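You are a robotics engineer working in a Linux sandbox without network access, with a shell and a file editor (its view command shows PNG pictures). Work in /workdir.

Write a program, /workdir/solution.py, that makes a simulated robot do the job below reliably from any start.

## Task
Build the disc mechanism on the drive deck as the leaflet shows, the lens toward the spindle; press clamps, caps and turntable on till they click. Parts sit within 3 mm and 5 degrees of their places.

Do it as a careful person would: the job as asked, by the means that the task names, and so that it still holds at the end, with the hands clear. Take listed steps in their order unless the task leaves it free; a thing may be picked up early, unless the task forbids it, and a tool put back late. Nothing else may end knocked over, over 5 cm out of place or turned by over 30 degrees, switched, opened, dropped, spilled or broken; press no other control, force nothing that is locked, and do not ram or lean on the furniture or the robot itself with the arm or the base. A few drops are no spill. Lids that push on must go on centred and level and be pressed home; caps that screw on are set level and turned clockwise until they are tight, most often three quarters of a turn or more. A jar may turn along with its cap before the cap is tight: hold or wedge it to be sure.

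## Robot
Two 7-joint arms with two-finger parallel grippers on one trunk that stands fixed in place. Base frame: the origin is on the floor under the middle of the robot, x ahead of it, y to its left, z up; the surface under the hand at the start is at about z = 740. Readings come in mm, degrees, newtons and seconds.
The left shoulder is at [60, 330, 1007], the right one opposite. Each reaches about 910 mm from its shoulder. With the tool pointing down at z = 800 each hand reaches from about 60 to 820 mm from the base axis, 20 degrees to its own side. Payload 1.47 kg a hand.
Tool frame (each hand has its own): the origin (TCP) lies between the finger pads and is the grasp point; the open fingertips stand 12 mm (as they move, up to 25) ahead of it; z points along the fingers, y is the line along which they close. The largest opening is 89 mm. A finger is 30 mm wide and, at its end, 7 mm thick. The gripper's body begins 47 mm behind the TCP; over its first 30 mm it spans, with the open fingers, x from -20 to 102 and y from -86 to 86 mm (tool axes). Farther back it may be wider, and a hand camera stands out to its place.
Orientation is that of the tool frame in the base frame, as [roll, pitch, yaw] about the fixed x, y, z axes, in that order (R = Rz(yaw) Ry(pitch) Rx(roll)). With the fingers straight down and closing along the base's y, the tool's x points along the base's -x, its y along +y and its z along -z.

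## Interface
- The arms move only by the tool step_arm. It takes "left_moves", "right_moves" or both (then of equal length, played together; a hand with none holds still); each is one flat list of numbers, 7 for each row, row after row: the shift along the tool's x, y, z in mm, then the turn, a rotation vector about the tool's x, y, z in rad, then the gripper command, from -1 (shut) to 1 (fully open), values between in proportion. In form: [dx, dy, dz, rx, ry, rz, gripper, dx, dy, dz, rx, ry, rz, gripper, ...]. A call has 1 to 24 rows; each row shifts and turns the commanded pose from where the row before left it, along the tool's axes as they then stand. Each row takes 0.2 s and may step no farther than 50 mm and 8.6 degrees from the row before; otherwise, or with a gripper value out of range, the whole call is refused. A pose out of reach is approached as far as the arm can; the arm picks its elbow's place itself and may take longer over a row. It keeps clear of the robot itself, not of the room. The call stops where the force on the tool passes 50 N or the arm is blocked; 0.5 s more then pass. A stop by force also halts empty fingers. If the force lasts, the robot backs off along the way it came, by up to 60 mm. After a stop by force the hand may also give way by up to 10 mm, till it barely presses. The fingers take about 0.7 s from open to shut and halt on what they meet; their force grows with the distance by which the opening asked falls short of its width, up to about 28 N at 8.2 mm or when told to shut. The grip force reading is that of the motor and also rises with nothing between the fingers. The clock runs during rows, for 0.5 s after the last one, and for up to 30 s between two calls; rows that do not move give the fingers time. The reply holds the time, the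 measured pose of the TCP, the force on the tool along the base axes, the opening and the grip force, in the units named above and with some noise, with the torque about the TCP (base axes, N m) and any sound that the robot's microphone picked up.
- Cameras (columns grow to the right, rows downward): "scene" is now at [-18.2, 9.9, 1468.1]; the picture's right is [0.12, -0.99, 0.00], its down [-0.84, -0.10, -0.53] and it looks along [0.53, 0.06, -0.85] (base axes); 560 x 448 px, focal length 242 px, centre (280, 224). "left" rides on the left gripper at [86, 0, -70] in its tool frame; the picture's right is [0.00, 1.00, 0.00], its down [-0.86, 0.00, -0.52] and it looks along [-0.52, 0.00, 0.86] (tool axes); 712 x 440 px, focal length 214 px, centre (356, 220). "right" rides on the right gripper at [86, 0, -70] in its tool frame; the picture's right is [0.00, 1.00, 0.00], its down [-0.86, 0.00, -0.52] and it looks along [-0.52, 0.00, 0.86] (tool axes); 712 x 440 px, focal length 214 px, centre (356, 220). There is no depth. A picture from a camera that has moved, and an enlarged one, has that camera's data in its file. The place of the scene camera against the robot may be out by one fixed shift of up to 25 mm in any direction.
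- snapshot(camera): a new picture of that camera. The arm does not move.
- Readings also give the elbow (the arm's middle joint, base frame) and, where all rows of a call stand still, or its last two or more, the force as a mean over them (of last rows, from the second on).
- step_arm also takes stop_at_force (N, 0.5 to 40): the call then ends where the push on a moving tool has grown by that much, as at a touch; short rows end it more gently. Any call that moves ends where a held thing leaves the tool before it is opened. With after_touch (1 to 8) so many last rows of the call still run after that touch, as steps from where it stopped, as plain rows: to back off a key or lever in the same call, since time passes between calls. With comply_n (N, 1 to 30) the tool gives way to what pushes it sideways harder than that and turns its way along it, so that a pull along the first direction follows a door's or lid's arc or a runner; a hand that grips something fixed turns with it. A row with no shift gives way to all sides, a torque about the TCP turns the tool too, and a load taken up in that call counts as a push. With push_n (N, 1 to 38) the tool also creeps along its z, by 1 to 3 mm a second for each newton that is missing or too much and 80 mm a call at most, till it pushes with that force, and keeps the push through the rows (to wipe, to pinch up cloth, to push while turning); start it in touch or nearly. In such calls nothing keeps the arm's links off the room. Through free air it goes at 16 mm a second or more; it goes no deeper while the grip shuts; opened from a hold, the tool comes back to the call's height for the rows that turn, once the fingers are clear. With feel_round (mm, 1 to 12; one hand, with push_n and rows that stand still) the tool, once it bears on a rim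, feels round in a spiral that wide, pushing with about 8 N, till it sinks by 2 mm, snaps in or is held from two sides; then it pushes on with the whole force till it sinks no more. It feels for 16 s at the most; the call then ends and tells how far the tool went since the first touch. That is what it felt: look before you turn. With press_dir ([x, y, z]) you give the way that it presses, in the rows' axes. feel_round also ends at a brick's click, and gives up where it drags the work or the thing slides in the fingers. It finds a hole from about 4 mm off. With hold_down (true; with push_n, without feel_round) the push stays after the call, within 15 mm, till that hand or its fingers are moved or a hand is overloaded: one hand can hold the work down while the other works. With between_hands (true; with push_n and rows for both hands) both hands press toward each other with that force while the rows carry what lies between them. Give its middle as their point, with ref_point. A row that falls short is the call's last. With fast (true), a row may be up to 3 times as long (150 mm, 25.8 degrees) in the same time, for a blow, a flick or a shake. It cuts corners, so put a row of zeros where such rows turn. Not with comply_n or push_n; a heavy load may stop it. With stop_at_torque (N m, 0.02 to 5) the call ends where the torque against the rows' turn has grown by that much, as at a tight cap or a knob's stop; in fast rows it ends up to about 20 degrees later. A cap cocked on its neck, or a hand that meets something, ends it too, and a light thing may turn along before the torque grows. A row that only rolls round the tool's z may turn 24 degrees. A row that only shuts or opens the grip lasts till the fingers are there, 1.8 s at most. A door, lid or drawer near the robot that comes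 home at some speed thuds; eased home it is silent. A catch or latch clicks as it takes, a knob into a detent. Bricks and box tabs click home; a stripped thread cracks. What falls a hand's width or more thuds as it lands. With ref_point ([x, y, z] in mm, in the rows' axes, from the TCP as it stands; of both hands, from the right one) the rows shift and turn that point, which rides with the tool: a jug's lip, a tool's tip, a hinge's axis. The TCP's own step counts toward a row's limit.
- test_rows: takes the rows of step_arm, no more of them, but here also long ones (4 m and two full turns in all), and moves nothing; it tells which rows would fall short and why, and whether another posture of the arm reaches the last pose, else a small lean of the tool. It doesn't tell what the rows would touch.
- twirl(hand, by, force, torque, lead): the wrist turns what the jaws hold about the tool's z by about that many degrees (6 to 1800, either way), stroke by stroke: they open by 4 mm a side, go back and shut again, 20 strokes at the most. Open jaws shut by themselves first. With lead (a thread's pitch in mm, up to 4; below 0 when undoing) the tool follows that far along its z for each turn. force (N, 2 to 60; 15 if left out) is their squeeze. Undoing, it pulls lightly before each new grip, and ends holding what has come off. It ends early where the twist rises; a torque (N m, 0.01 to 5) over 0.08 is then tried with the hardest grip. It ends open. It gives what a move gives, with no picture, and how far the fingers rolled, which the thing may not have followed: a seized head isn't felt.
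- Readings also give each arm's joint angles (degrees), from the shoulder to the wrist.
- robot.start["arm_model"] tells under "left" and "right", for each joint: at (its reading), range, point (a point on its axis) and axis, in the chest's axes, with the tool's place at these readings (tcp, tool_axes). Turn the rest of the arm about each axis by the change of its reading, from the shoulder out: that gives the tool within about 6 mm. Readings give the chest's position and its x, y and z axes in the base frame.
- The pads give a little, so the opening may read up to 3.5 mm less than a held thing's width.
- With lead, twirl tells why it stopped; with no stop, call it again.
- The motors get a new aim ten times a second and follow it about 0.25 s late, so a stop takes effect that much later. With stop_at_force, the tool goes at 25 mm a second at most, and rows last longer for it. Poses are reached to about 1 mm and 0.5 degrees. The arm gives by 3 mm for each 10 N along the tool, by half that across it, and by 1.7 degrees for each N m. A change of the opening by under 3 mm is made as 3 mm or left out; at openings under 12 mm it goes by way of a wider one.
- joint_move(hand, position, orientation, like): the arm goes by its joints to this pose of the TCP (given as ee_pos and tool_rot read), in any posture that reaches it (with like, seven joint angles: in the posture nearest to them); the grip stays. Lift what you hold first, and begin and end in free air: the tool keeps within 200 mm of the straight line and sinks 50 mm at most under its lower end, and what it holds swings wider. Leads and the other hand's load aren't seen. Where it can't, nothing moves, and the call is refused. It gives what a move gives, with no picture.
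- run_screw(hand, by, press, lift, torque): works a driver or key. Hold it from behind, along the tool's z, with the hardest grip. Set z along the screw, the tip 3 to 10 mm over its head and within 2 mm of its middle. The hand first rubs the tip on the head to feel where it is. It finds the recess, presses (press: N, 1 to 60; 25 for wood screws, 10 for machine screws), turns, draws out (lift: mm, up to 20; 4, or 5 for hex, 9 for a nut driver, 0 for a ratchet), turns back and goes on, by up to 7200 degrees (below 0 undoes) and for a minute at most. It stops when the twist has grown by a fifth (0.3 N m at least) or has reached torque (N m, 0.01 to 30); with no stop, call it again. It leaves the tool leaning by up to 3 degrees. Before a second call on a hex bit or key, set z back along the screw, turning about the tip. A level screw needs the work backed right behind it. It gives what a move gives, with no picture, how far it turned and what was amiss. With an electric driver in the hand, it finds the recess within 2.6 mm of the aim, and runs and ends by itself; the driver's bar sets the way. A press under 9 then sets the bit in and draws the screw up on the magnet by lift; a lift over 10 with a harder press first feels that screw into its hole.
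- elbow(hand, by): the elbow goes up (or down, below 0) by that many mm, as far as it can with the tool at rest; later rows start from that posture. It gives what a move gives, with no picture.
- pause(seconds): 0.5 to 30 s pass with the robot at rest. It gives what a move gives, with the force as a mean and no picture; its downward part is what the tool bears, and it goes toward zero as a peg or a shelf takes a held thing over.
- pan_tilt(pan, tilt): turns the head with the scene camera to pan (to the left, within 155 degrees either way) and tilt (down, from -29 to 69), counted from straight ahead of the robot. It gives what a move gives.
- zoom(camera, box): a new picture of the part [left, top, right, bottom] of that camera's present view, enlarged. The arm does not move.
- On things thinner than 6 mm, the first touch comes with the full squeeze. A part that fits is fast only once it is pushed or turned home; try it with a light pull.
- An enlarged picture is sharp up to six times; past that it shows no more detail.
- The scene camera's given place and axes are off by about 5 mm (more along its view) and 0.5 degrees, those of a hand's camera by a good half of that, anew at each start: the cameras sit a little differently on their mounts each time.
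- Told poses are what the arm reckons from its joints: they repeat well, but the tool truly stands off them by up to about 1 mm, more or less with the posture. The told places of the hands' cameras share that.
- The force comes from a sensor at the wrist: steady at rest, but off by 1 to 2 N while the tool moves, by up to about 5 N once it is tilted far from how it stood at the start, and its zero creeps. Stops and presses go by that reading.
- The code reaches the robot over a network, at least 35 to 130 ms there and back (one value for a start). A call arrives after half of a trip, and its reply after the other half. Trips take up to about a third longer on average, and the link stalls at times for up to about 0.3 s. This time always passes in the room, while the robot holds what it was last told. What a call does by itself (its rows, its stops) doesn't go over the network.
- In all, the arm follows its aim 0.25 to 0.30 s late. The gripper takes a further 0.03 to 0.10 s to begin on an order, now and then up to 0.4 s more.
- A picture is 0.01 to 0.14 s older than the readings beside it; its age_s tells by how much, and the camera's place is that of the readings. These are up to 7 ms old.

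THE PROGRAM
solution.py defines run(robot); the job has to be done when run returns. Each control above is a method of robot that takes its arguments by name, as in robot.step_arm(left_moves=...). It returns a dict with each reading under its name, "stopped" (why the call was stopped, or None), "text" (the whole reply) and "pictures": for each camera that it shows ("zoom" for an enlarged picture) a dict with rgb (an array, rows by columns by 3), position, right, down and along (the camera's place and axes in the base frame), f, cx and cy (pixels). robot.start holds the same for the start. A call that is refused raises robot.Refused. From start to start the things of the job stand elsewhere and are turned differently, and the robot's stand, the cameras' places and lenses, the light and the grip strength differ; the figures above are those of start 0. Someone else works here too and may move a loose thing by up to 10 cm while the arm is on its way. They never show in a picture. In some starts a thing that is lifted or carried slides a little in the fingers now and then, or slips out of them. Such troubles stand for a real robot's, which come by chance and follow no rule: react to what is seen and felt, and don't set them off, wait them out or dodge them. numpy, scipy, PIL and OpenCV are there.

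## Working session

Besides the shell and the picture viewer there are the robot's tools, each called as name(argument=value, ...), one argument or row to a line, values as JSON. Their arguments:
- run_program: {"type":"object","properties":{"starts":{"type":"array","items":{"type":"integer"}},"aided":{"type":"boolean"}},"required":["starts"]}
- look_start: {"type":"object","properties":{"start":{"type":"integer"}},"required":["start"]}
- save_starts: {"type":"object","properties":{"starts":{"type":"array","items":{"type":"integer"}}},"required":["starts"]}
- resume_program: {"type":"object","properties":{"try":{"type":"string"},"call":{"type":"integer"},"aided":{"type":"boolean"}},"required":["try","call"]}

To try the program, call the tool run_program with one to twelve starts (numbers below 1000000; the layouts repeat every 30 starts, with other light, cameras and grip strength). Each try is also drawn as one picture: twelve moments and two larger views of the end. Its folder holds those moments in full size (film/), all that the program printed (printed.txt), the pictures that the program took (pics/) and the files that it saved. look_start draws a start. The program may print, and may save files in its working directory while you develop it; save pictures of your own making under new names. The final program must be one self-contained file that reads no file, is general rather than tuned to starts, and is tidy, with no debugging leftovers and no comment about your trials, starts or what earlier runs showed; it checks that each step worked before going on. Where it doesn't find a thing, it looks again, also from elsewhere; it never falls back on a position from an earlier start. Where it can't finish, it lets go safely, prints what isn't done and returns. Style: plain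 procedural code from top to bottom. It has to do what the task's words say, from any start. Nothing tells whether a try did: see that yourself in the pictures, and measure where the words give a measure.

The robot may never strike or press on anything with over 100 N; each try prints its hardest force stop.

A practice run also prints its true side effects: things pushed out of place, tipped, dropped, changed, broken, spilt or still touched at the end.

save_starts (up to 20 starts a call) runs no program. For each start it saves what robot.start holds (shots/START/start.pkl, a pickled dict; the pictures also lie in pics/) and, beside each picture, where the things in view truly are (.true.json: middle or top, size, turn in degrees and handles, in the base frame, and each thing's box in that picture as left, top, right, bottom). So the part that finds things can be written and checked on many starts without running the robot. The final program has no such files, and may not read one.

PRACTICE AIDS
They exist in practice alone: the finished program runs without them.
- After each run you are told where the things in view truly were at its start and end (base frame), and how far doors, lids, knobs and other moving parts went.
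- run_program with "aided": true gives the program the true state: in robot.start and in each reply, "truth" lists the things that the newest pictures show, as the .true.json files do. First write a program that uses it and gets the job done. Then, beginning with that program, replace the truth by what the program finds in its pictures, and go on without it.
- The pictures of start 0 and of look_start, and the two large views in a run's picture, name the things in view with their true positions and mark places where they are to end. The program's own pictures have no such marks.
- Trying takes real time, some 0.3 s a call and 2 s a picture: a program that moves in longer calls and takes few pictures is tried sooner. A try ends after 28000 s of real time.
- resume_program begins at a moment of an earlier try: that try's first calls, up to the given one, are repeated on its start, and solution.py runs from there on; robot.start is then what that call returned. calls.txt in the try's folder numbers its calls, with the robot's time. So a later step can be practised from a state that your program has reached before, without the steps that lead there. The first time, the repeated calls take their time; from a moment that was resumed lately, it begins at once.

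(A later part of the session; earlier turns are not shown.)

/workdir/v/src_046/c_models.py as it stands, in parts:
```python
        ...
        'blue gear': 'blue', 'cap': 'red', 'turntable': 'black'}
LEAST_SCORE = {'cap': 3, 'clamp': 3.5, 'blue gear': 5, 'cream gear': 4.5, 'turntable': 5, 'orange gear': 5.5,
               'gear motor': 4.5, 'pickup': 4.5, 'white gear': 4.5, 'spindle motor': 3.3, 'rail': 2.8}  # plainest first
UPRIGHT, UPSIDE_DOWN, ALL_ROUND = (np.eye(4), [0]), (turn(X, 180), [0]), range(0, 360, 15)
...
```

```bash
cd /workdir && grep -h "candidate cream gear" runs/046_start134/log.txt | head -8; for k in "cream gear" "white gear"; do echo $k; for d in runs/0{31,37,40,46}_*; do grep -h "candidate $k" $d/log.txt | head -3 | sed "s/.*$k //" | awk '{printf "%s(%s) ", $1, substr($NF,1,1)}'; echo -n "| "; done; echo; done; grep -h "examine white gear" runs/0{31,37,40,46}_*/log.txt | awk '{printf "%s/%s/%s  ", $5,$6,$7}'
```

```text
385/c110/k8 candidate cream gear 8.57 pose([537.45 348.03 745.65] z[-0.01 0.21 0.98] h0.0) False
385/c110/k8 candidate cream gear 3.42 pose([536.94 358.72 756.17] z[0.00 0.44 -0.90] h-90.0) True
385/c110/k8 candidate cream gear -1.34 pose([539.86 321.45 748.00] z[0.00 0.00 1.00] h0.0) True
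385/c110/k8 candidate cream gear -1.56 pose([529.20 319.16 748.00] z[0.00 0.00 1.00] h0.0) True
385/c110/k8 candidate cream gear -2.20 pose([600.61 -318.88 764.17] z[-0.44 0.00 -0.90] h-0.0) False
385/c110/k8 candidate cream gear -2.78 pose([431.90 -204.28 748.00] z[0.00 0.00 1.00] h0.0) False
385/c110/k8 candidate cream gear -3.67 pose([577.34 390.56 740.00] z[0.00 0.00 1.00] h0.0) False
1050/c495/k67 candidate cream gear 7.81 pose([538.28 348.03 745.65] z[-0.01 0.21 0.98] h0.0) False
cream gear
10.62(F) 5.87(T) -2.16(T) | 10.34(F) -1.26(T) -1.99(F) | 10.66(F) 1.30(T) 0.98(T) | 9.54(F) 5.43(T) 1.18(T) | 9.42(F) 0.27(T) -0.57(T) | 8.94(F) -2.24(F) -2.75(F) | 9.86(F) 4.36(T) -0.01(T) | 9.17(F) 6.99(T) -1.49(F) | 10.18(F) -0.19(T) | 9.39(F) 4.98(T) -1.12(T) | 9.41(F) 0.79(T) -3.01(F) | 9.14(F) 2.60(T) 1.31(T) | 9.72(F) -2.12(F) -2.93(F) | 8.89(F) 6.72(T) -0.82(F) | 9.89(F) 2.26(T) 1.01(T) | 9.90(F) 6.36(T) -0.47(F) | 9.62(F) 1.90(T) -0.06(T) | 11.42(F) -0.38(F) -0.92(F) | 7.93(F) 3.03(T) -0.66(T) | 9.27(F) 2.89(T) 0.00(F) | 10.09(F) 2.96(T) -0.52(T) | 10.15(F) 4.12(T) 3.18(T) | 9.51(F) 1.55(T) 0.12(T) | 9.59(F) 2.72(T) 2.30(T) | 9.94(F) 4.40(T) 0.06(T) | 10.01(F) -0.10(T) | 9.69(F) 4.88(T) -1.20(T) | 9.38(F) 1.06(T) -1.15(F) | 9.40(F) 5.54(T) 0.21(F) | 9.08(F) 1.88(T) 0.10(T) | 10.78(F) 3.12(F) 2.39(F) | 9.19(F) 3.72(T) -1.04(T) | 9.92(F) 4.41(T) 0.03(F) | 10.52(F) 1.39(T) 1.22(T) | 8.86(F) 4.91(T) 1.22(T) | 9.90(F) -0.21(F) -0.72(T) | 9.58(F) 3.02(T) 0.00(F) | 3.40(F) 0.65(F) 0.00(F) | 9.69(F) -1.09(F) -1.37(T) | 9.97(F) 4.38(T) 0.00(T) | 8.57(F) 3.42(T) -1.34(T) | 9.02(F) 1.14(T) -0.00(F) | 9.34(F) 2.08(T) 1.12(T) | 11.03(F) 6.11(T) -1.14(F) | 10.43(F) -2.21(F) | 10.69(F) 2.84(T) -0.94(T) | 9.80(F) 5.89(T) 1.43(T) | 9.38(F) 1.37(T) 0.00(F) | 
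white gear
7.77(F) 3.13(F) 3.08(F) | 7.76(F) 2.87(F) 2.81(F) | 8.04(F) 2.93(F) 2.90(F) | 7.07(F) 3.14(F) 2.90(F) | 7.36(F) 3.20(F) 3.15(F) | 7.92(F) 3.17(F) 3.14(F) | 6.98(F) 2.84(F) 2.78(F) | 7.07(F) 2.53(F) 2.10(F) | 7.53(F) 3.13(F) 3.06(F) | 7.62(F) 2.64(F) 2.52(F) | 6.92(F) 3.05(F) 3.01(F) | 7.05(F) 3.15(F) 3.05(F) | 8.28(F) 3.15(F) 3.09(F) | 6.32(F) 3.10(F) 3.08(F) | 7.54(F) 3.03(F) 3.01(F) | 7.72(F) 3.15(F) 2.98(F) | 7.00(F) 2.59(F) 2.45(F) | 7.50(F) 3.16(F) 2.99(F) | 6.43(F) 3.13(F) 3.09(F) | 7.81(F) 3.33(F) 3.18(F) | 7.08(F) 3.11(F) 3.09(F) | 7.68(F) 3.10(F) 3.06(F) | 7.26(F) 2.97(F) 2.83(F) | 7.12(F) 3.15(F) 2.94(F) | 7.03(F) 2.93(F) 2.92(F) | 7.63(F) 3.14(F) 3.13(F) | 8.10(F) 3.24(F) 2.94(F) | 7.46(F) 2.75(F) 2.73(F) | 7.46(F) 2.84(F) 2.71(F) | 6.80(F) 1.70(F) 1.38(F) | 7.01(F) 2.99(F) 2.91(F) | 7.60(F) 3.14(F) 3.14(F) | 7.53(F) 2.79(F) 2.72(F) | 8.38(F) 3.15(F) 3.12(F) | 6.83(F) 2.83(F) 2.79(F) | 7.56(F) 3.33(F) 3.14(F) | 7.30(F) 2.98(F) 2.91(F) | 6.87(F) 3.05(F) 2.99(F) | 6.75(F) 3.13(F) 3.11(F) | 6.97(F) 2.75(F) 2.73(F) | 7.27(F) 3.05(F) 2.98(F) | 6.35(F) 3.00(F) 2.99(F) | 6.69(F) 3.01(F) 2.80(F) | 8.63(F) 2.93(F) 2.85(F) | 6.21(F) 2.88(F) 2.66(F) | 7.28(F) 3.06(F) 2.82(F) | 7.78(F) 3.18(F) 3.09(F) | 7.40(F) 3.03(F) 3.01(F) | 
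5.66/0.66/0.68  6.79/0.46/0.95  6.75/0.66/0.94  4.33/0.53/0.48  4.33/0.53/0.48  3.85/0.52/0.44  3.85/0.52/0.44  4.47/0.73/0.55  7.03/0.64/0.98  6.62/0.51/0.90  5.09/0.71/0.68  6.04/0.31/0.91  6.04/0.31/0.91  6.18/0.67/0.88  6.34/0.68/0.90  5.56/0.60/0.97  6.15/0.71/0.86  7.03/0.53/0.89  5.45/0.71/0.72  6.96/0.31/0.97  6.96/0.31/0.97  6.22/0.48/0.78  5.46/0.55/0.67  5.04/0.63/0.62  6.61/0.69/0.97  7.01/0.61/0.98  1.22/0.09/0.87  1.67/0.10/0.93  6.27/0.61/0.93  6.73/0.71/0.95  6.28/0.40/0.94  6.36/0.62/0.90  5.74/0.77/0.84  5.84/0.73/0.93  6.79/0.44/0.97  6.54/0.40/0.94  4.41/0.70/0.50  5.72/0.50/0.74  5.72/0.53/0.79  5.89/0.69/0.87  6.45/0.73/0.95  6.82/0.66/0.96  6.74/0.58/0.96  4.71/0.50/0.55  4.71/0.50/0.55  5.09/0.50/0.68  6.19/0.47/0.79  6.69/0.59/0.97  6.74/0.70/0.97  6.79/0.54/0.95  4.12/0.75/0.46  6.33/0.70/0.92  6.24/0.51/0.87  6.18/0.73/0.91  5.67/0.63/0.82  7.60/0.47/0.98  5.24/0.54/0.64  6.80/0.64/0.98  5.28/0.58/0.79  6.35/0.63/0.93  6.02/0.67/0.96  
```

```bash
cd /workdir && sed -i "s/'cream gear': 4.5, 'turntable'/'cream gear': 3.4, 'turntable'/; s/'white gear': 4.5, 'spindle motor'/'white gear': 4, 'spindle motor'/" src/c_models.py && grep -n "LEAST_SCORE" -A1 src/c_models.py && python3 build.py final && python3 lint.py; python3 unused.py; wc -l solution.py; grep -nE "note\(|keep\(|open\(|pickle|truth" solution.py; rm -rf v/src_047; cp -r src v/src_047; cp solution.py v/final_047.py
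```

```text
65:LEAST_SCORE = {'cap': 3, 'clamp': 3.5, 'blue gear': 5, 'cream gear': 3.4, 'turntable': 5, 'orange gear': 5.5,
66-               'gear motor': 4.5, 'pickup': 4.5, 'white gear': 4, 'spindle motor': 3.3, 'rail': 2.8}  # plainest first
undefined {}
unused ['run']
longest 120 lines 2064
attrs never read {None}
2064 solution.py
```

run_program(
  starts=[20,21,22,23,24,25,26,27,28,29],
)

```text
start 20: the program ran to its end; ended at 1126 s after 886 calls; force stops 0; side effects: none; picture: runs/047_start20/film.png
truly, at the start (base frame, mm): drive deck middle [517.0, 28.0, 777.0], turned -88.0 degrees; silver spindle motor middle [388.0, -99.0, 760.0], turned -53.0 degrees; gold gear motor middle [452.0, -265.0, 759.0], turned -141.0 degrees; gold gear motor middle [332.0, -273.0, 755.0], turned -120.0 degrees; large cream gear middle [460.0, 405.0, 755.0], turned -108.0 degrees; white gear middle [386.0, 293.0, 755.0], turned 171.0 degrees; orange gear middle [574.0, 335.0, 755.0], turned -165.0 degrees; small blue gear middle [370.0, 409.0, 754.0], turned -117.0 degrees; steel guide rail middle [495.0, -135.0, 750.0], turned 108.0 degrees; steel guide rail middle [639.0, -46.0, 750.0], turned -43.0 degrees; laser pickup middle [504.0, -332.0, 757.0], turned 142.0 degrees; red gear cap middle [524.0, 372.0, 754.0], turned -123.0 degrees; red gear cap middle [523.0, 326.0, 754.0], turned -45.0 degrees; green rail clamp middle [395.0, -353.0, 752.0], turned -47.0 degrees; green rail clamp middle [323.0, -206.0, 747.0], turned -127.0 degrees; black turntable middle [526.0, 268.0, 755.0], turned -61.0 degrees
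truly, at the end (base frame, mm): drive deck middle [517.0, 28.0, 777.0], turned -88.0 degrees; silver spindle motor middle [507.0, 26.0, 780.0], turned -80.0 degrees; gold gear motor middle [470.0, 114.0, 779.0], turned -65.0 degrees; gold gear motor middle [558.0, -58.0, 779.0], turned 132.0 degrees; large cream gear middle [522.0, 100.0, 791.0], turned -151.0 degrees; white gear middle [557.0, -33.0, 791.0], turned 98.0 degrees; orange gear middle [477.0, 95.0, 791.0], turned 122.0 degrees; small blue gear middle [547.0, 66.0, 791.0], turned 130.0 degrees; steel guide rail middle [489.0, -37.0, 780.0], turned 92.0 degrees; steel guide rail middle [529.0, -36.0, 780.0], turned -88.0 degrees; laser pickup middle [510.0, -36.0, 783.0], turned -89.0 degrees; red gear cap middle [557.0, -33.0, 805.0], turned -165.0 degrees; red gear cap middle [522.0, 100.0, 805.0], turned -73.0 degrees; green rail clamp middle [508.0, -3.0, 789.0], turned 92.0 degrees; green rail clamp middle [510.0, -71.0, 789.0], turned 92.0 degrees; black turntable middle [507.0, 26.0, 791.0], turned -119.0 degrees
The mechanism is built.

start 21: the program ran to its end; ended at 978 s after 765 calls; force stops 0; side effects: none; picture: runs/047_start21/film.png
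truly, at the start (base frame, mm): drive deck middle [521.0, -37.0, 777.0], turned -99.0 degrees; silver spindle motor middle [374.0, -412.0, 756.0], turned 91.0 degrees; gold gear motor middle [489.0, -426.0, 755.0], turned -43.0 degrees; gold gear motor middle [344.0, -141.0, 759.0], turned 40.0 degrees; large cream gear middle [397.0, 230.0, 755.0], turned 148.0 degrees; white gear middle [518.0, 227.0, 755.0], turned 102.0 degrees; orange gear middle [585.0, 282.0, 755.0], turned -85.0 degrees; small blue gear middle [453.0, 343.0, 755.0], turned 44.0 degrees; steel guide rail middle [422.0, -165.0, 750.0], turned 175.0 degrees; steel guide rail middle [540.0, -307.0, 750.0], turned -117.0 degrees; laser pickup middle [439.0, -316.0, 757.0], turned -89.0 degrees; red gear cap middle [573.0, 180.0, 754.0], turned -56.0 degrees; red gear cap middle [407.0, 293.0, 754.0], turned 145.0 degrees; green rail clamp middle [322.0, -372.0, 752.0], turned -132.0 degrees; green rail clamp middle [322.0, -296.0, 752.0], turned 82.0 degrees; black turntable middle [333.0, 44.0, 751.0], turned 3.0 degrees
truly, at the end (base frame, mm): drive deck middle [521.0, -38.0, 777.0], turned -99.0 degrees; silver spindle motor middle [511.0, -38.0, 780.0], turned -130.0 degrees; gold gear motor middle [546.0, -129.0, 779.0], turned -72.0 degrees; gold gear motor middle [490.0, 56.0, 779.0], turned 32.0 degrees; large cream gear middle [539.0, 32.0, 791.0], turned 125.0 degrees; white gear middle [549.0, -104.0, 791.0], turned 32.0 degrees; orange gear middle [494.0, 36.0, 791.0], turned -169.0 degrees; small blue gear middle [557.0, -5.0, 791.0], turned -9.0 degrees; steel guide rail middle [521.0, -102.0, 780.0], turned 81.0 degrees; steel guide rail middle [482.0, -96.0, 780.0], turned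 -99.0 degrees; laser pickup middle [502.0, -99.0, 783.0], turned -99.0 degrees; red gear cap middle [549.0, -105.0, 805.0], turned -79.0 degrees; red gear cap middle [539.0, 33.0, 805.0], turned 108.0 degrees; green rail clamp middle [507.0, -66.0, 789.0], turned 81.0 degrees; green rail clamp middle [496.0, -133.0, 789.0], turned 81.0 degrees; black turntable middle [511.0, -38.0, 791.0], turned 23.0 degrees
The mechanism is built.

start 22: the program ran to its end; ended at 1911 s after 1063 calls; force stops 0; side effects: none; picture: runs/047_start22/film.png
truly, at the start (base frame, mm): drive deck middle [492.0, 31.0, 777.0], turned -95.0 degrees; silver spindle motor middle [425.0, -202.0, 760.0], turned -38.0 degrees; gold gear motor middle [346.0, -320.0, 759.0], turned 136.0 degrees; gold gear motor middle [492.0, -343.0, 759.0], turned 35.0 degrees; large cream gear middle [509.0, 436.0, 752.0], turned 5.0 degrees; white gear middle [326.0, 224.0, 755.0], turned -127.0 degrees; orange gear middle [397.0, 288.0, 755.0], turned 164.0 degrees; small blue gear middle [359.0, 419.0, 755.0], turned -176.0 degrees; steel guide rail middle [488.0, -125.0, 750.0], turned 132.0 degrees; steel guide rail middle [547.0, -153.0, 750.0], turned -144.0 degrees; laser pickup middle [431.0, -269.0, 757.0], turned 118.0 degrees; red gear cap middle [533.0, 217.0, 754.0], turned -164.0 degrees; red gear cap middle [519.0, 355.0, 754.0], turned 28.0 degrees; green rail clamp middle [336.0, -56.0, 752.0], turned -134.0 degrees; green rail clamp middle [327.0, -151.0, 752.0], turned 73.0 degrees; black turntable middle [324.0, 374.0, 751.0], turned -35.0 degrees
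truly, at the end (base frame, mm): drive deck middle [492.0, 31.0, 777.0], turned -95.0 degrees; silver spindle motor middle [482.0, 30.0, 780.0], turned 32.0 degrees; gold gear motor middle [454.0, 122.0, 779.0], turned 130.0 degrees; gold gear motor middle [523.0, -58.0, 779.0], turned 90.0 degrees; large cream gear middle [583.0, 337.0, 775.0], turned 90.0 degrees; white gear middle [326.0, 224.0, 755.0], turned -127.0 degrees; orange gear middle [397.0, 288.0, 755.0], turned 164.0 degrees; small blue gear middle [359.0, 419.0, 755.0], turned -176.0 degrees; laser pickup middle [477.0, -33.0, 783.0], turned -95.0 degrees; red gear cap middle [533.0, 217.0, 754.0], turned -164.0 degrees; red gear cap middle [518.0, 355.0, 754.0], turned 30.0 degrees; green rail clamp middle [474.0, -66.0, 789.0], turned -95.0 degrees; green rail clamp middle [479.0, 2.0, 789.0], turned -95.0 degrees; black turntable middle [324.0, 374.0, 751.0], turned -35.0 degrees
Not fitted: cream gear, orange gear, white gear, blue gear, cap, cap, turntable

start 23: the program ran to its end; ended at 1001 s after 769 calls; force stops 0; side effects: none; picture: runs/047_start23/film.png
truly, at the start (base frame, mm): drive deck middle [522.0, -54.0, 777.0], turned -101.0 degrees; silver spindle motor middle [443.0, -357.0, 760.0], turned -163.0 degrees; gold gear motor middle [460.0, -251.0, 759.0], turned -66.0 degrees; gold gear motor middle [402.0, -211.0, 759.0], turned 107.0 degrees; large cream gear middle [531.0, 346.0, 753.0], turned 136.0 degrees; white gear middle [591.0, 135.0, 755.0], turned -54.0 degrees; orange gear middle [632.0, 275.0, 755.0], turned 11.0 degrees; small blue gear middle [385.0, 170.0, 755.0], turned 172.0 degrees; steel guide rail middle [388.0, -395.0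, 750.0], turned -74.0 degrees; steel guide rail middle [558.0, -320.0, 750.0], turned -16.0 degrees; laser pickup middle [490.0, -442.0, 755.0], turned 167.0 degrees; red gear cap middle [575.0, 257.0, 754.0], turned 1.0 degrees; red gear cap middle [464.0, 326.0, 754.0], turned 26.0 degrees; green rail clamp middle [345.0, -174.0, 752.0], turned -6.0 degrees; green rail clamp middle [348.0, 45.0, 751.0], turned 169.0 degrees; black turntable middle [348.0, -109.0, 755.0], turned 134.0 degrees
truly, at the end (base frame, mm): drive deck middle [522.0, -54.0, 777.0], turned -101.0 degrees; silver spindle motor middle [512.0, -54.0, 780.0], turned -59.0 degrees; gold gear motor middle [495.0, 41.0, 779.0], turned -137.0 degrees; gold gear motor middle [543.0, -147.0, 779.0], turned 35.0 degrees; large cream gear middle [543.0, 16.0, 791.0], turned 94.0 degrees; white gear middle [547.0, -122.0, 791.0], turned -125.0 degrees; orange gear middle [498.0, 20.0, 791.0], turned -75.0 degrees; small blue gear middle [560.0, -23.0, 791.0], turned 145.0 degrees; steel guide rail middle [481.0, -111.0, 780.0], turned -101.0 degrees; steel guide rail middle [520.0, -118.0, 780.0], turned 79.0 degrees; laser pickup middle [501.0, -115.0, 783.0], turned -101.0 degrees; red gear cap middle [543.0, 15.0, 805.0], turned -9.0 degrees; red gear cap middle [547.0, -122.0, 805.0], turned -16.0 degrees; green rail clamp middle [506.0, -82.0, 789.0], turned -101.0 degrees; green rail clamp middle [493.0, -148.0, 789.0], turned 78.0 degrees; black turntable middle [512.0, -54.0, 791.0], turned 108.0 degrees
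The mechanism is built.

start 24: the program ran to its end; ended at 928 s after 738 calls; force stops 0; side effects: none; picture: runs/047_start24/film.png
truly, at the start (base frame, mm): drive deck middle [560.0, -107.0, 777.0], turned 113.0 degrees; silver spindle motor middle [381.0, -341.0, 760.0], turned 13.0 degrees; gold gear motor middle [497.0, -333.0, 759.0], turned 3.0 degrees; gold gear motor middle [400.0, -253.0, 759.0], turned -173.0 degrees; large cream gear middle [437.0, 230.0, 755.0], turned 32.0 degrees; white gear middle [448.0, 138.0, 755.0], turned 96.0 degrees; orange gear middle [535.0, 304.0, 747.0], turned 80.0 degrees; small blue gear middle [516.0, 136.0, 755.0], turned -40.0 degrees; steel guide rail middle [382.0, -411.0, 750.0], turned -65.0 degrees; steel guide rail middle [612.0, -295.0, 750.0], turned -38.0 degrees; laser pickup middle [518.0, -395.0, 757.0], turned -68.0 degrees; red gear cap middle [444.0, 335.0, 746.0], turned -41.0 degrees; red gear cap middle [523.0, 180.0, 754.0], turned -14.0 degrees; green rail clamp middle [379.0, -302.0, 752.0], turned 85.0 degrees; green rail clamp middle [386.0, -475.0, 752.0], turned 85.0 degrees; black turntable middle [649.0, 176.0, 755.0], turned 71.0 degrees
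truly, at the end (base frame, mm): drive deck middle [561.0, -108.0, 777.0], turned 113.0 degrees; silver spindle motor middle [569.0, -102.0, 780.0], turned 147.0 degrees; gold gear motor middle [491.0, -43.0, 779.0], turned 86.0 degrees; gold gear motor middle [637.0, -170.0, 779.0], turned 136.0 degrees; large cream gear middle [583.0, -177.0, 791.0], turned -4.0 degrees; white gear middle [501.0, -65.0, 791.0], turned 73.0 degrees; orange gear middle [623.0, -156.0, 791.0], turned 43.0 degrees; small blue gear middle [547.0, -155.0, 791.0], turned -47.0 degrees; steel guide rail middle [562.0, -37.0, 780.0], turned -67.0 degrees; steel guide rail middle [526.0, -53.0, 780.0], turned -67.0 degrees; laser pickup middle [544.0, -45.0, 783.0], turned 113.0 degrees; red gear cap middle [501.0, -66.0, 805.0], turned -78.0 degrees; red gear cap middle [583.0, -176.0, 805.0], turned -36.0 degrees; green rail clamp middle [558.0, -76.0, 789.0], turned -67.0 degrees; green rail clamp middle [531.0, -14.0, 789.0], turned -67.0 degrees; black turntable middle [569.0, -102.0, 791.0], turned 36.0 degrees
The mechanism is built.

start 25: the program ran to its end; ended at 991 s after 814 calls; force stops 0; side effects: none; picture: runs/047_start25/film.png
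truly, at the start (base frame, mm): drive deck middle [615.0, -54.0, 777.0], turned -88.0 degrees; silver spindle motor middle [530.0, -450.0, 756.0], turned -160.0 degrees; gold gear motor middle [471.0, -158.0, 759.0], turned -142.0 degrees; gold gear motor middle [607.0, -195.0, 759.0], turned -128.0 degrees; large cream gear middle [581.0, 135.0, 755.0], turned -7.0 degrees; white gear middle [641.0, 261.0, 755.0], turned 102.0 degrees; orange gear middle [567.0, 355.0, 747.0], turned -93.0 degrees; small blue gear middle [436.0, 365.0, 747.0], turned 124.0 degrees; steel guide rail middle [596.0, -292.0, 750.0], turned -60.0 degrees; steel guide rail middle [730.0, -357.0, 750.0], turned 143.0 degrees; laser pickup middle [530.0, -327.0, 757.0], turned -29.0 degrees; red gear cap middle [478.0, 199.0, 754.0], turned -88.0 degrees; red gear cap middle [528.0, 305.0, 754.0], turned 87.0 degrees; green rail clamp middle [663.0, -315.0, 752.0], turned -162.0 degrees; green rail clamp middle [454.0, -350.0, 752.0], turned 150.0 degrees; black turntable middle [412.0, 189.0, 752.0], turned -127.0 degrees
truly, at the end (base frame, mm): drive deck middle [616.0, -54.0, 777.0], turned -88.0 degrees; silver spindle motor middle [606.0, -56.0, 780.0], turned -17.0 degrees; gold gear motor middle [568.0, 32.0, 779.0], turned -155.0 degrees; gold gear motor middle [657.0, -139.0, 779.0], turned -141.0 degrees; large cream gear middle [620.0, 18.0, 791.0], turned -20.0 degrees; white gear middle [656.0, -114.0, 791.0], turned 60.0 degrees; orange gear middle [576.0, 13.0, 791.0], turned -151.0 degrees; small blue gear middle [645.0, -14.0, 791.0], turned 80.0 degrees; steel guide rail middle [628.0, -117.0, 780.0], turned -88.0 degrees; steel guide rail middle [588.0, -119.0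, 780.0], turned 92.0 degrees; laser pickup middle [609.0, -117.0, 783.0], turned -88.0 degrees; red gear cap middle [620.0, 18.0, 805.0], turned -101.0 degrees; red gear cap middle [656.0, -114.0, 805.0], turned 45.0 degrees; green rail clamp middle [610.0, -152.0, 789.0], turned -88.0 degrees; green rail clamp middle [607.0, -84.0, 789.0], turned -87.0 degrees; black turntable middle [606.0, -56.0, 791.0], turned -143.0 degrees
The mechanism is built.

start 26: the program ran to its end; ended at 1135 s after 888 calls; force stops 0; side effects: none; picture: runs/047_start26/film.png
truly, at the start (base frame, mm): drive deck middle [605.0, 42.0, 777.0], turned 172.0 degrees; silver spindle motor middle [540.0, -117.0, 760.0], turned 146.0 degrees; gold gear motor middle [650.0, -210.0, 759.0], turned 117.0 degrees; gold gear motor middle [647.0, -341.0, 755.0], turned -176.0 degrees; large cream gear middle [431.0, 277.0, 755.0], turned 177.0 degrees; white gear middle [370.0, 367.0, 755.0], turned 103.0 degrees; orange gear middle [524.0, 254.0, 755.0], turned 90.0 degrees; small blue gear middle [625.0, 407.0, 755.0], turned 39.0 degrees; steel guide rail middle [682.0, -90.0, 750.0], turned 173.0 degrees; steel guide rail middle [731.0, -86.0, 750.0], turned -133.0 degrees; laser pickup middle [529.0, -276.0, 757.0], turned -20.0 degrees; red gear cap middle [489.0, 499.0, 746.0], turned -50.0 degrees; red gear cap middle [603.0, 354.0, 754.0], turned 107.0 degrees; green rail clamp middle [597.0, -103.0, 752.0], turned 112.0 degrees; green rail clamp middle [678.0, -282.0, 752.0], turned 5.0 degrees; black turntable middle [549.0, 338.0, 755.0], turned -20.0 degrees
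truly, at the end (base frame, mm): drive deck middle [605.0, 39.0, 777.0], turned 171.0 degrees; silver spindle motor middle [605.0, 49.0, 780.0], turned 107.0 degrees; gold gear motor middle [700.0, 69.0, 779.0], turned 152.0 degrees; gold gear motor middle [513.0, 15.0, 779.0], turned -157.0 degrees; large cream gear middle [675.0, 20.0, 791.0], turned 167.0 degrees; white gear middle [538.0, 11.0, 791.0], turned 21.0 degrees; orange gear middle [679.0, 65.0, 791.0], turned 114.0 degrees; small blue gear middle [638.0, 2.0, 791.0], turned 45.0 degrees; steel guide rail middle [547.0, 79.0, 780.0], turned 171.0 degrees; steel guide rail middle [540.0, 40.0, 780.0], turned -9.0 degrees; laser pickup middle [545.0, 60.0, 783.0], turned 171.0 degrees; red gear cap middle [538.0, 11.0, 805.0], turned -106.0 degrees; red gear cap middle [675.0, 20.0, 805.0], turned 84.0 degrees; green rail clamp middle [510.0, 64.0, 789.0], turned 171.0 degrees; green rail clamp middle [577.0, 53.0, 789.0], turned -9.0 degrees; black turntable middle [605.0, 49.0, 791.0], turned -45.0 degrees
The mechanism is built.

start 27: the program ran to its end; ended at 1256 s after 898 calls; force stops 0; side effects: none; picture: runs/047_start27/film.png
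truly, at the start (base frame, mm): drive deck middle [639.0, 105.0, 777.0], turned 89.0 degrees; silver spindle motor middle [648.0, -222.0, 760.0], turned 46.0 degrees; gold gear motor middle [476.0, -69.0, 759.0], turned -142.0 degrees; gold gear motor middle [599.0, -239.0, 759.0], turned -107.0 degrees; large cream gear middle [535.0, 366.0, 755.0], turned 135.0 degrees; white gear middle [508.0, 540.0, 747.0], turned -130.0 degrees; orange gear middle [416.0, 271.0, 755.0], turned -19.0 degrees; small blue gear middle [352.0, 363.0, 755.0], turned 50.0 degrees; steel guide rail middle [469.0, -182.0, 750.0], turned 104.0 degrees; steel guide rail middle [740.0, -125.0, 750.0], turned -27.0 degrees; laser pickup middle [581.0, -306.0, 754.0], turned 6.0 degrees; red gear cap middle [325.0, 404.0, 754.0], turned -13.0 degrees; red gear cap middle [414.0, 487.0, 746.0], turned -128.0 degrees; green rail clamp middle [582.0, -97.0, 752.0], turned -2.0 degrees; green rail clamp middle [509.0, -223.0, 752.0], turned 27.0 degrees; black turntable middle [357.0, 496.0, 747.0], turned -58.0 degrees
truly, at the end (base frame, mm): drive deck middle [639.0, 105.0, 777.0], turned 89.0 degrees; silver spindle motor middle [649.0, 107.0, 780.0], turned 121.0 degrees; gold gear motor middle [602.0, 192.0, 779.0], turned -38.0 degrees; gold gear motor middle [683.0, 17.0, 779.0], turned -32.0 degrees; large cream gear middle [535.0, 366.0, 755.0], turned 135.0 degrees; white gear middle [508.0, 540.0, 747.0], turned -130.0 degrees; orange gear middle [416.0, 271.0, 755.0], turned -19.0 degrees; small blue gear middle [352.0, 363.0, 755.0], turned 50.0 degrees; steel guide rail middle [470.0, -182.0, 750.0], turned 104.0 degrees; steel guide rail middle [733.0, -157.0, 750.0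], turned -76.0 degrees; laser pickup middle [581.0, -306.0, 753.0], turned 6.0 degrees; red gear cap middle [325.0, 404.0, 754.0], turned -12.0 degrees; red gear cap middle [414.0, 487.0, 746.0], turned -128.0 degrees; green rail clamp middle [582.0, -97.0, 752.0], turned -2.0 degrees; green rail clamp middle [510.0, -223.0, 752.0], turned 27.0 degrees; black turntable middle [357.0, 496.0, 747.0], turned -58.0 degrees
Not fitted: rail, rail, clamp, clamp, pickup, cream gear, orange gear, white gear, blue gear, cap, cap, turntable

start 28: the program ran to its end; ended at 924 s after 782 calls; force stops 0; side effects: none; picture: runs/047_start28/film.png
truly, at the start (base frame, mm): drive deck middle [557.0, -14.0, 777.0], turned -19.0 degrees; silver spindle motor middle [346.0, -296.0, 760.0], turned -99.0 degrees; gold gear motor middle [497.0, -161.0, 759.0], turned 149.0 degrees; gold gear motor middle [305.0, -255.0, 759.0], turned 65.0 degrees; large cream gear middle [670.0, 292.0, 755.0], turned 17.0 degrees; white gear middle [556.0, 189.0, 755.0], turned 156.0 degrees; orange gear middle [619.0, 216.0, 755.0], turned -103.0 degrees; small blue gear middle [533.0, 410.0, 747.0], turned 60.0 degrees; steel guide rail middle [526.0, -272.0, 750.0], turned -50.0 degrees; steel guide rail middle [606.0, -279.0, 750.0], turned 64.0 degrees; laser pickup middle [504.0, -351.0, 757.0], turned -7.0 degrees; red gear cap middle [480.0, 308.0, 754.0], turned -28.0 degrees; red gear cap middle [507.0, 258.0, 754.0], turned -69.0 degrees; green rail clamp middle [428.0, -262.0, 752.0], turned -19.0 degrees; green rail clamp middle [374.0, -104.0, 752.0], turned 170.0 degrees; black turntable middle [599.0, 383.0, 747.0], turned -107.0 degrees
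truly, at the end (base frame, mm): drive deck middle [557.0, -14.0, 777.0], turned -19.0 degrees; silver spindle motor middle [556.0, -24.0, 780.0], turned -60.0 degrees; gold gear motor middle [652.0, -7.0, 779.0], turned 144.0 degrees; gold gear motor middle [460.0, -27.0, 779.0], turned 105.0 degrees; large cream gear middle [492.0, 17.0, 791.0], turned -18.0 degrees; white gear middle [629.0, 2.0, 791.0], turned 135.0 degrees; orange gear middle [480.0, -27.0, 791.0], turned -93.0 degrees; small blue gear middle [532.0, 28.0, 791.0], turned 55.0 degrees; steel guide rail middle [621.0, -25.0, 780.0], turned -19.0 degrees; steel guide rail middle [608.0, -63.0, 780.0], turned 161.0 degrees; laser pickup middle [615.0, -44.0, 783.0], turned -19.0 degrees; red gear cap middle [492.0, 17.0, 805.0], turned -61.0 degrees; red gear cap middle [629.0, 1.0, 805.0], turned -89.0 degrees; green rail clamp middle [582.0, -33.0, 789.0], turned 161.0 degrees; green rail clamp middle [647.0, -56.0, 789.0], turned -19.0 degrees; black turntable middle [556.0, -24.0, 791.0], turned -142.0 degrees
The mechanism is built.

start 29: the program ran to its end; ended at 977 s after 778 calls; force stops 0; side effects: none; picture: runs/047_start29/film.png
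truly, at the start (base frame, mm): drive deck middle [438.0, 28.0, 777.0], turned -82.0 degrees; silver spindle motor middle [442.0, -235.0, 760.0], turned 122.0 degrees; gold gear motor middle [554.0, -257.0, 759.0], turned -149.0 degrees; gold gear motor middle [492.0, -270.0, 759.0], turned -93.0 degrees; large cream gear middle [290.0, 336.0, 755.0], turned -89.0 degrees; white gear middle [497.0, 428.0, 755.0], turned -49.0 degrees; orange gear middle [401.0, 255.0, 755.0], turned -32.0 degrees; small blue gear middle [496.0, 314.0, 755.0], turned 69.0 degrees; steel guide rail middle [462.0, -139.0, 750.0], turned -21.0 degrees; steel guide rail middle [737.0, -237.0, 750.0], turned 103.0 degrees; laser pickup middle [536.0, -334.0, 757.0], turned 135.0 degrees; red gear cap middle [488.0, 354.0, 754.0], turned -148.0 degrees; red gear cap middle [407.0, 472.0, 746.0], turned -120.0 degrees; green rail clamp middle [608.0, -49.0, 752.0], turned -84.0 degrees; green rail clamp middle [582.0, -132.0, 752.0], turned 159.0 degrees; black turntable middle [523.0, 234.0, 755.0], turned -177.0 degrees
truly, at the end (base frame, mm): drive deck middle [435.0, 26.0, 777.0], turned -83.0 degrees; silver spindle motor middle [426.0, 23.0, 780.0], turned -157.0 degrees; gold gear motor middle [483.0, -55.0, 779.0], turned -98.0 degrees; gold gear motor middle [381.0, 109.0, 779.0], turned -11.0 degrees; large cream gear middle [434.0, 98.0, 791.0], turned -127.0 degrees; white gear middle [480.0, -31.0, 791.0], turned -135.0 degrees; orange gear middle [390.0, 90.0, 791.0], turned 19.0 degrees; small blue gear middle [461.0, 67.0, 791.0], turned 29.0 degrees; steel guide rail middle [453.0, -37.0, 780.0], turned -83.0 degrees; steel guide rail middle [413.0, -41.0, 780.0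], turned 97.0 degrees; laser pickup middle [433.0, -38.0, 783.0], turned -83.0 degrees; red gear cap middle [434.0, 98.0, 805.0], turned 173.0 degrees; red gear cap middle [480.0, -31.0, 805.0], turned -174.0 degrees; green rail clamp middle [437.0, -72.0, 789.0], turned -83.0 degrees; green rail clamp middle [429.0, -5.0, 789.0], turned 97.0 degrees; black turntable middle [426.0, 23.0, 791.0], turned 130.0 degrees
The mechanism is built.
```

```bash
cd /workdir; ls runs/047_start22 runs/047_start22/pics | head -20; ls runs/047_start22/pics | wc -l; sed -n 440,470p runs/047_start22/calls.txt | cut -c1-200
```

```text
runs/047_start22:
calls.txt
film
film.png
pics
printed.txt
solution.py

runs/047_start22/pics:
000_left.json
000_left.png
000_right.json
000_right.png
000_scene.json
000_scene.png
002_left.json
002_left.png
003_right.json
003_right.png
004_scene.json
674
440 552.5 s step_arm
441 554.9 s step_arm
442 556.3 s step_arm
443 557.7 s step_arm
444 558.8 s pause
445 558.8 s zoom
446 558.9 s zoom
447 561.2 s step_arm
448 563.5 s joint_move
449 566.5 s joint_move
450 568.2 s joint_move
451 569.3 s pause
452 569.3 s zoom
453 571.3 s step_arm
454 572.3 s pause
455 572.4 s zoom
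456 581.6 s step_arm
457 584.4 s joint_move
458 585.4 s step_arm
459 586.5 s pause
460 586.5 s zoom
461 587.4 s step_arm
462 588.1 s step_arm
463 588.9 s step_arm
464 589.7 s step_arm
465 591.9 s step_arm
466 593.3 s step_arm
467 594.2 s step_arm
468 595.6 s step_arm
469 596.9 s step_arm
470 598.8 s joint_move
```

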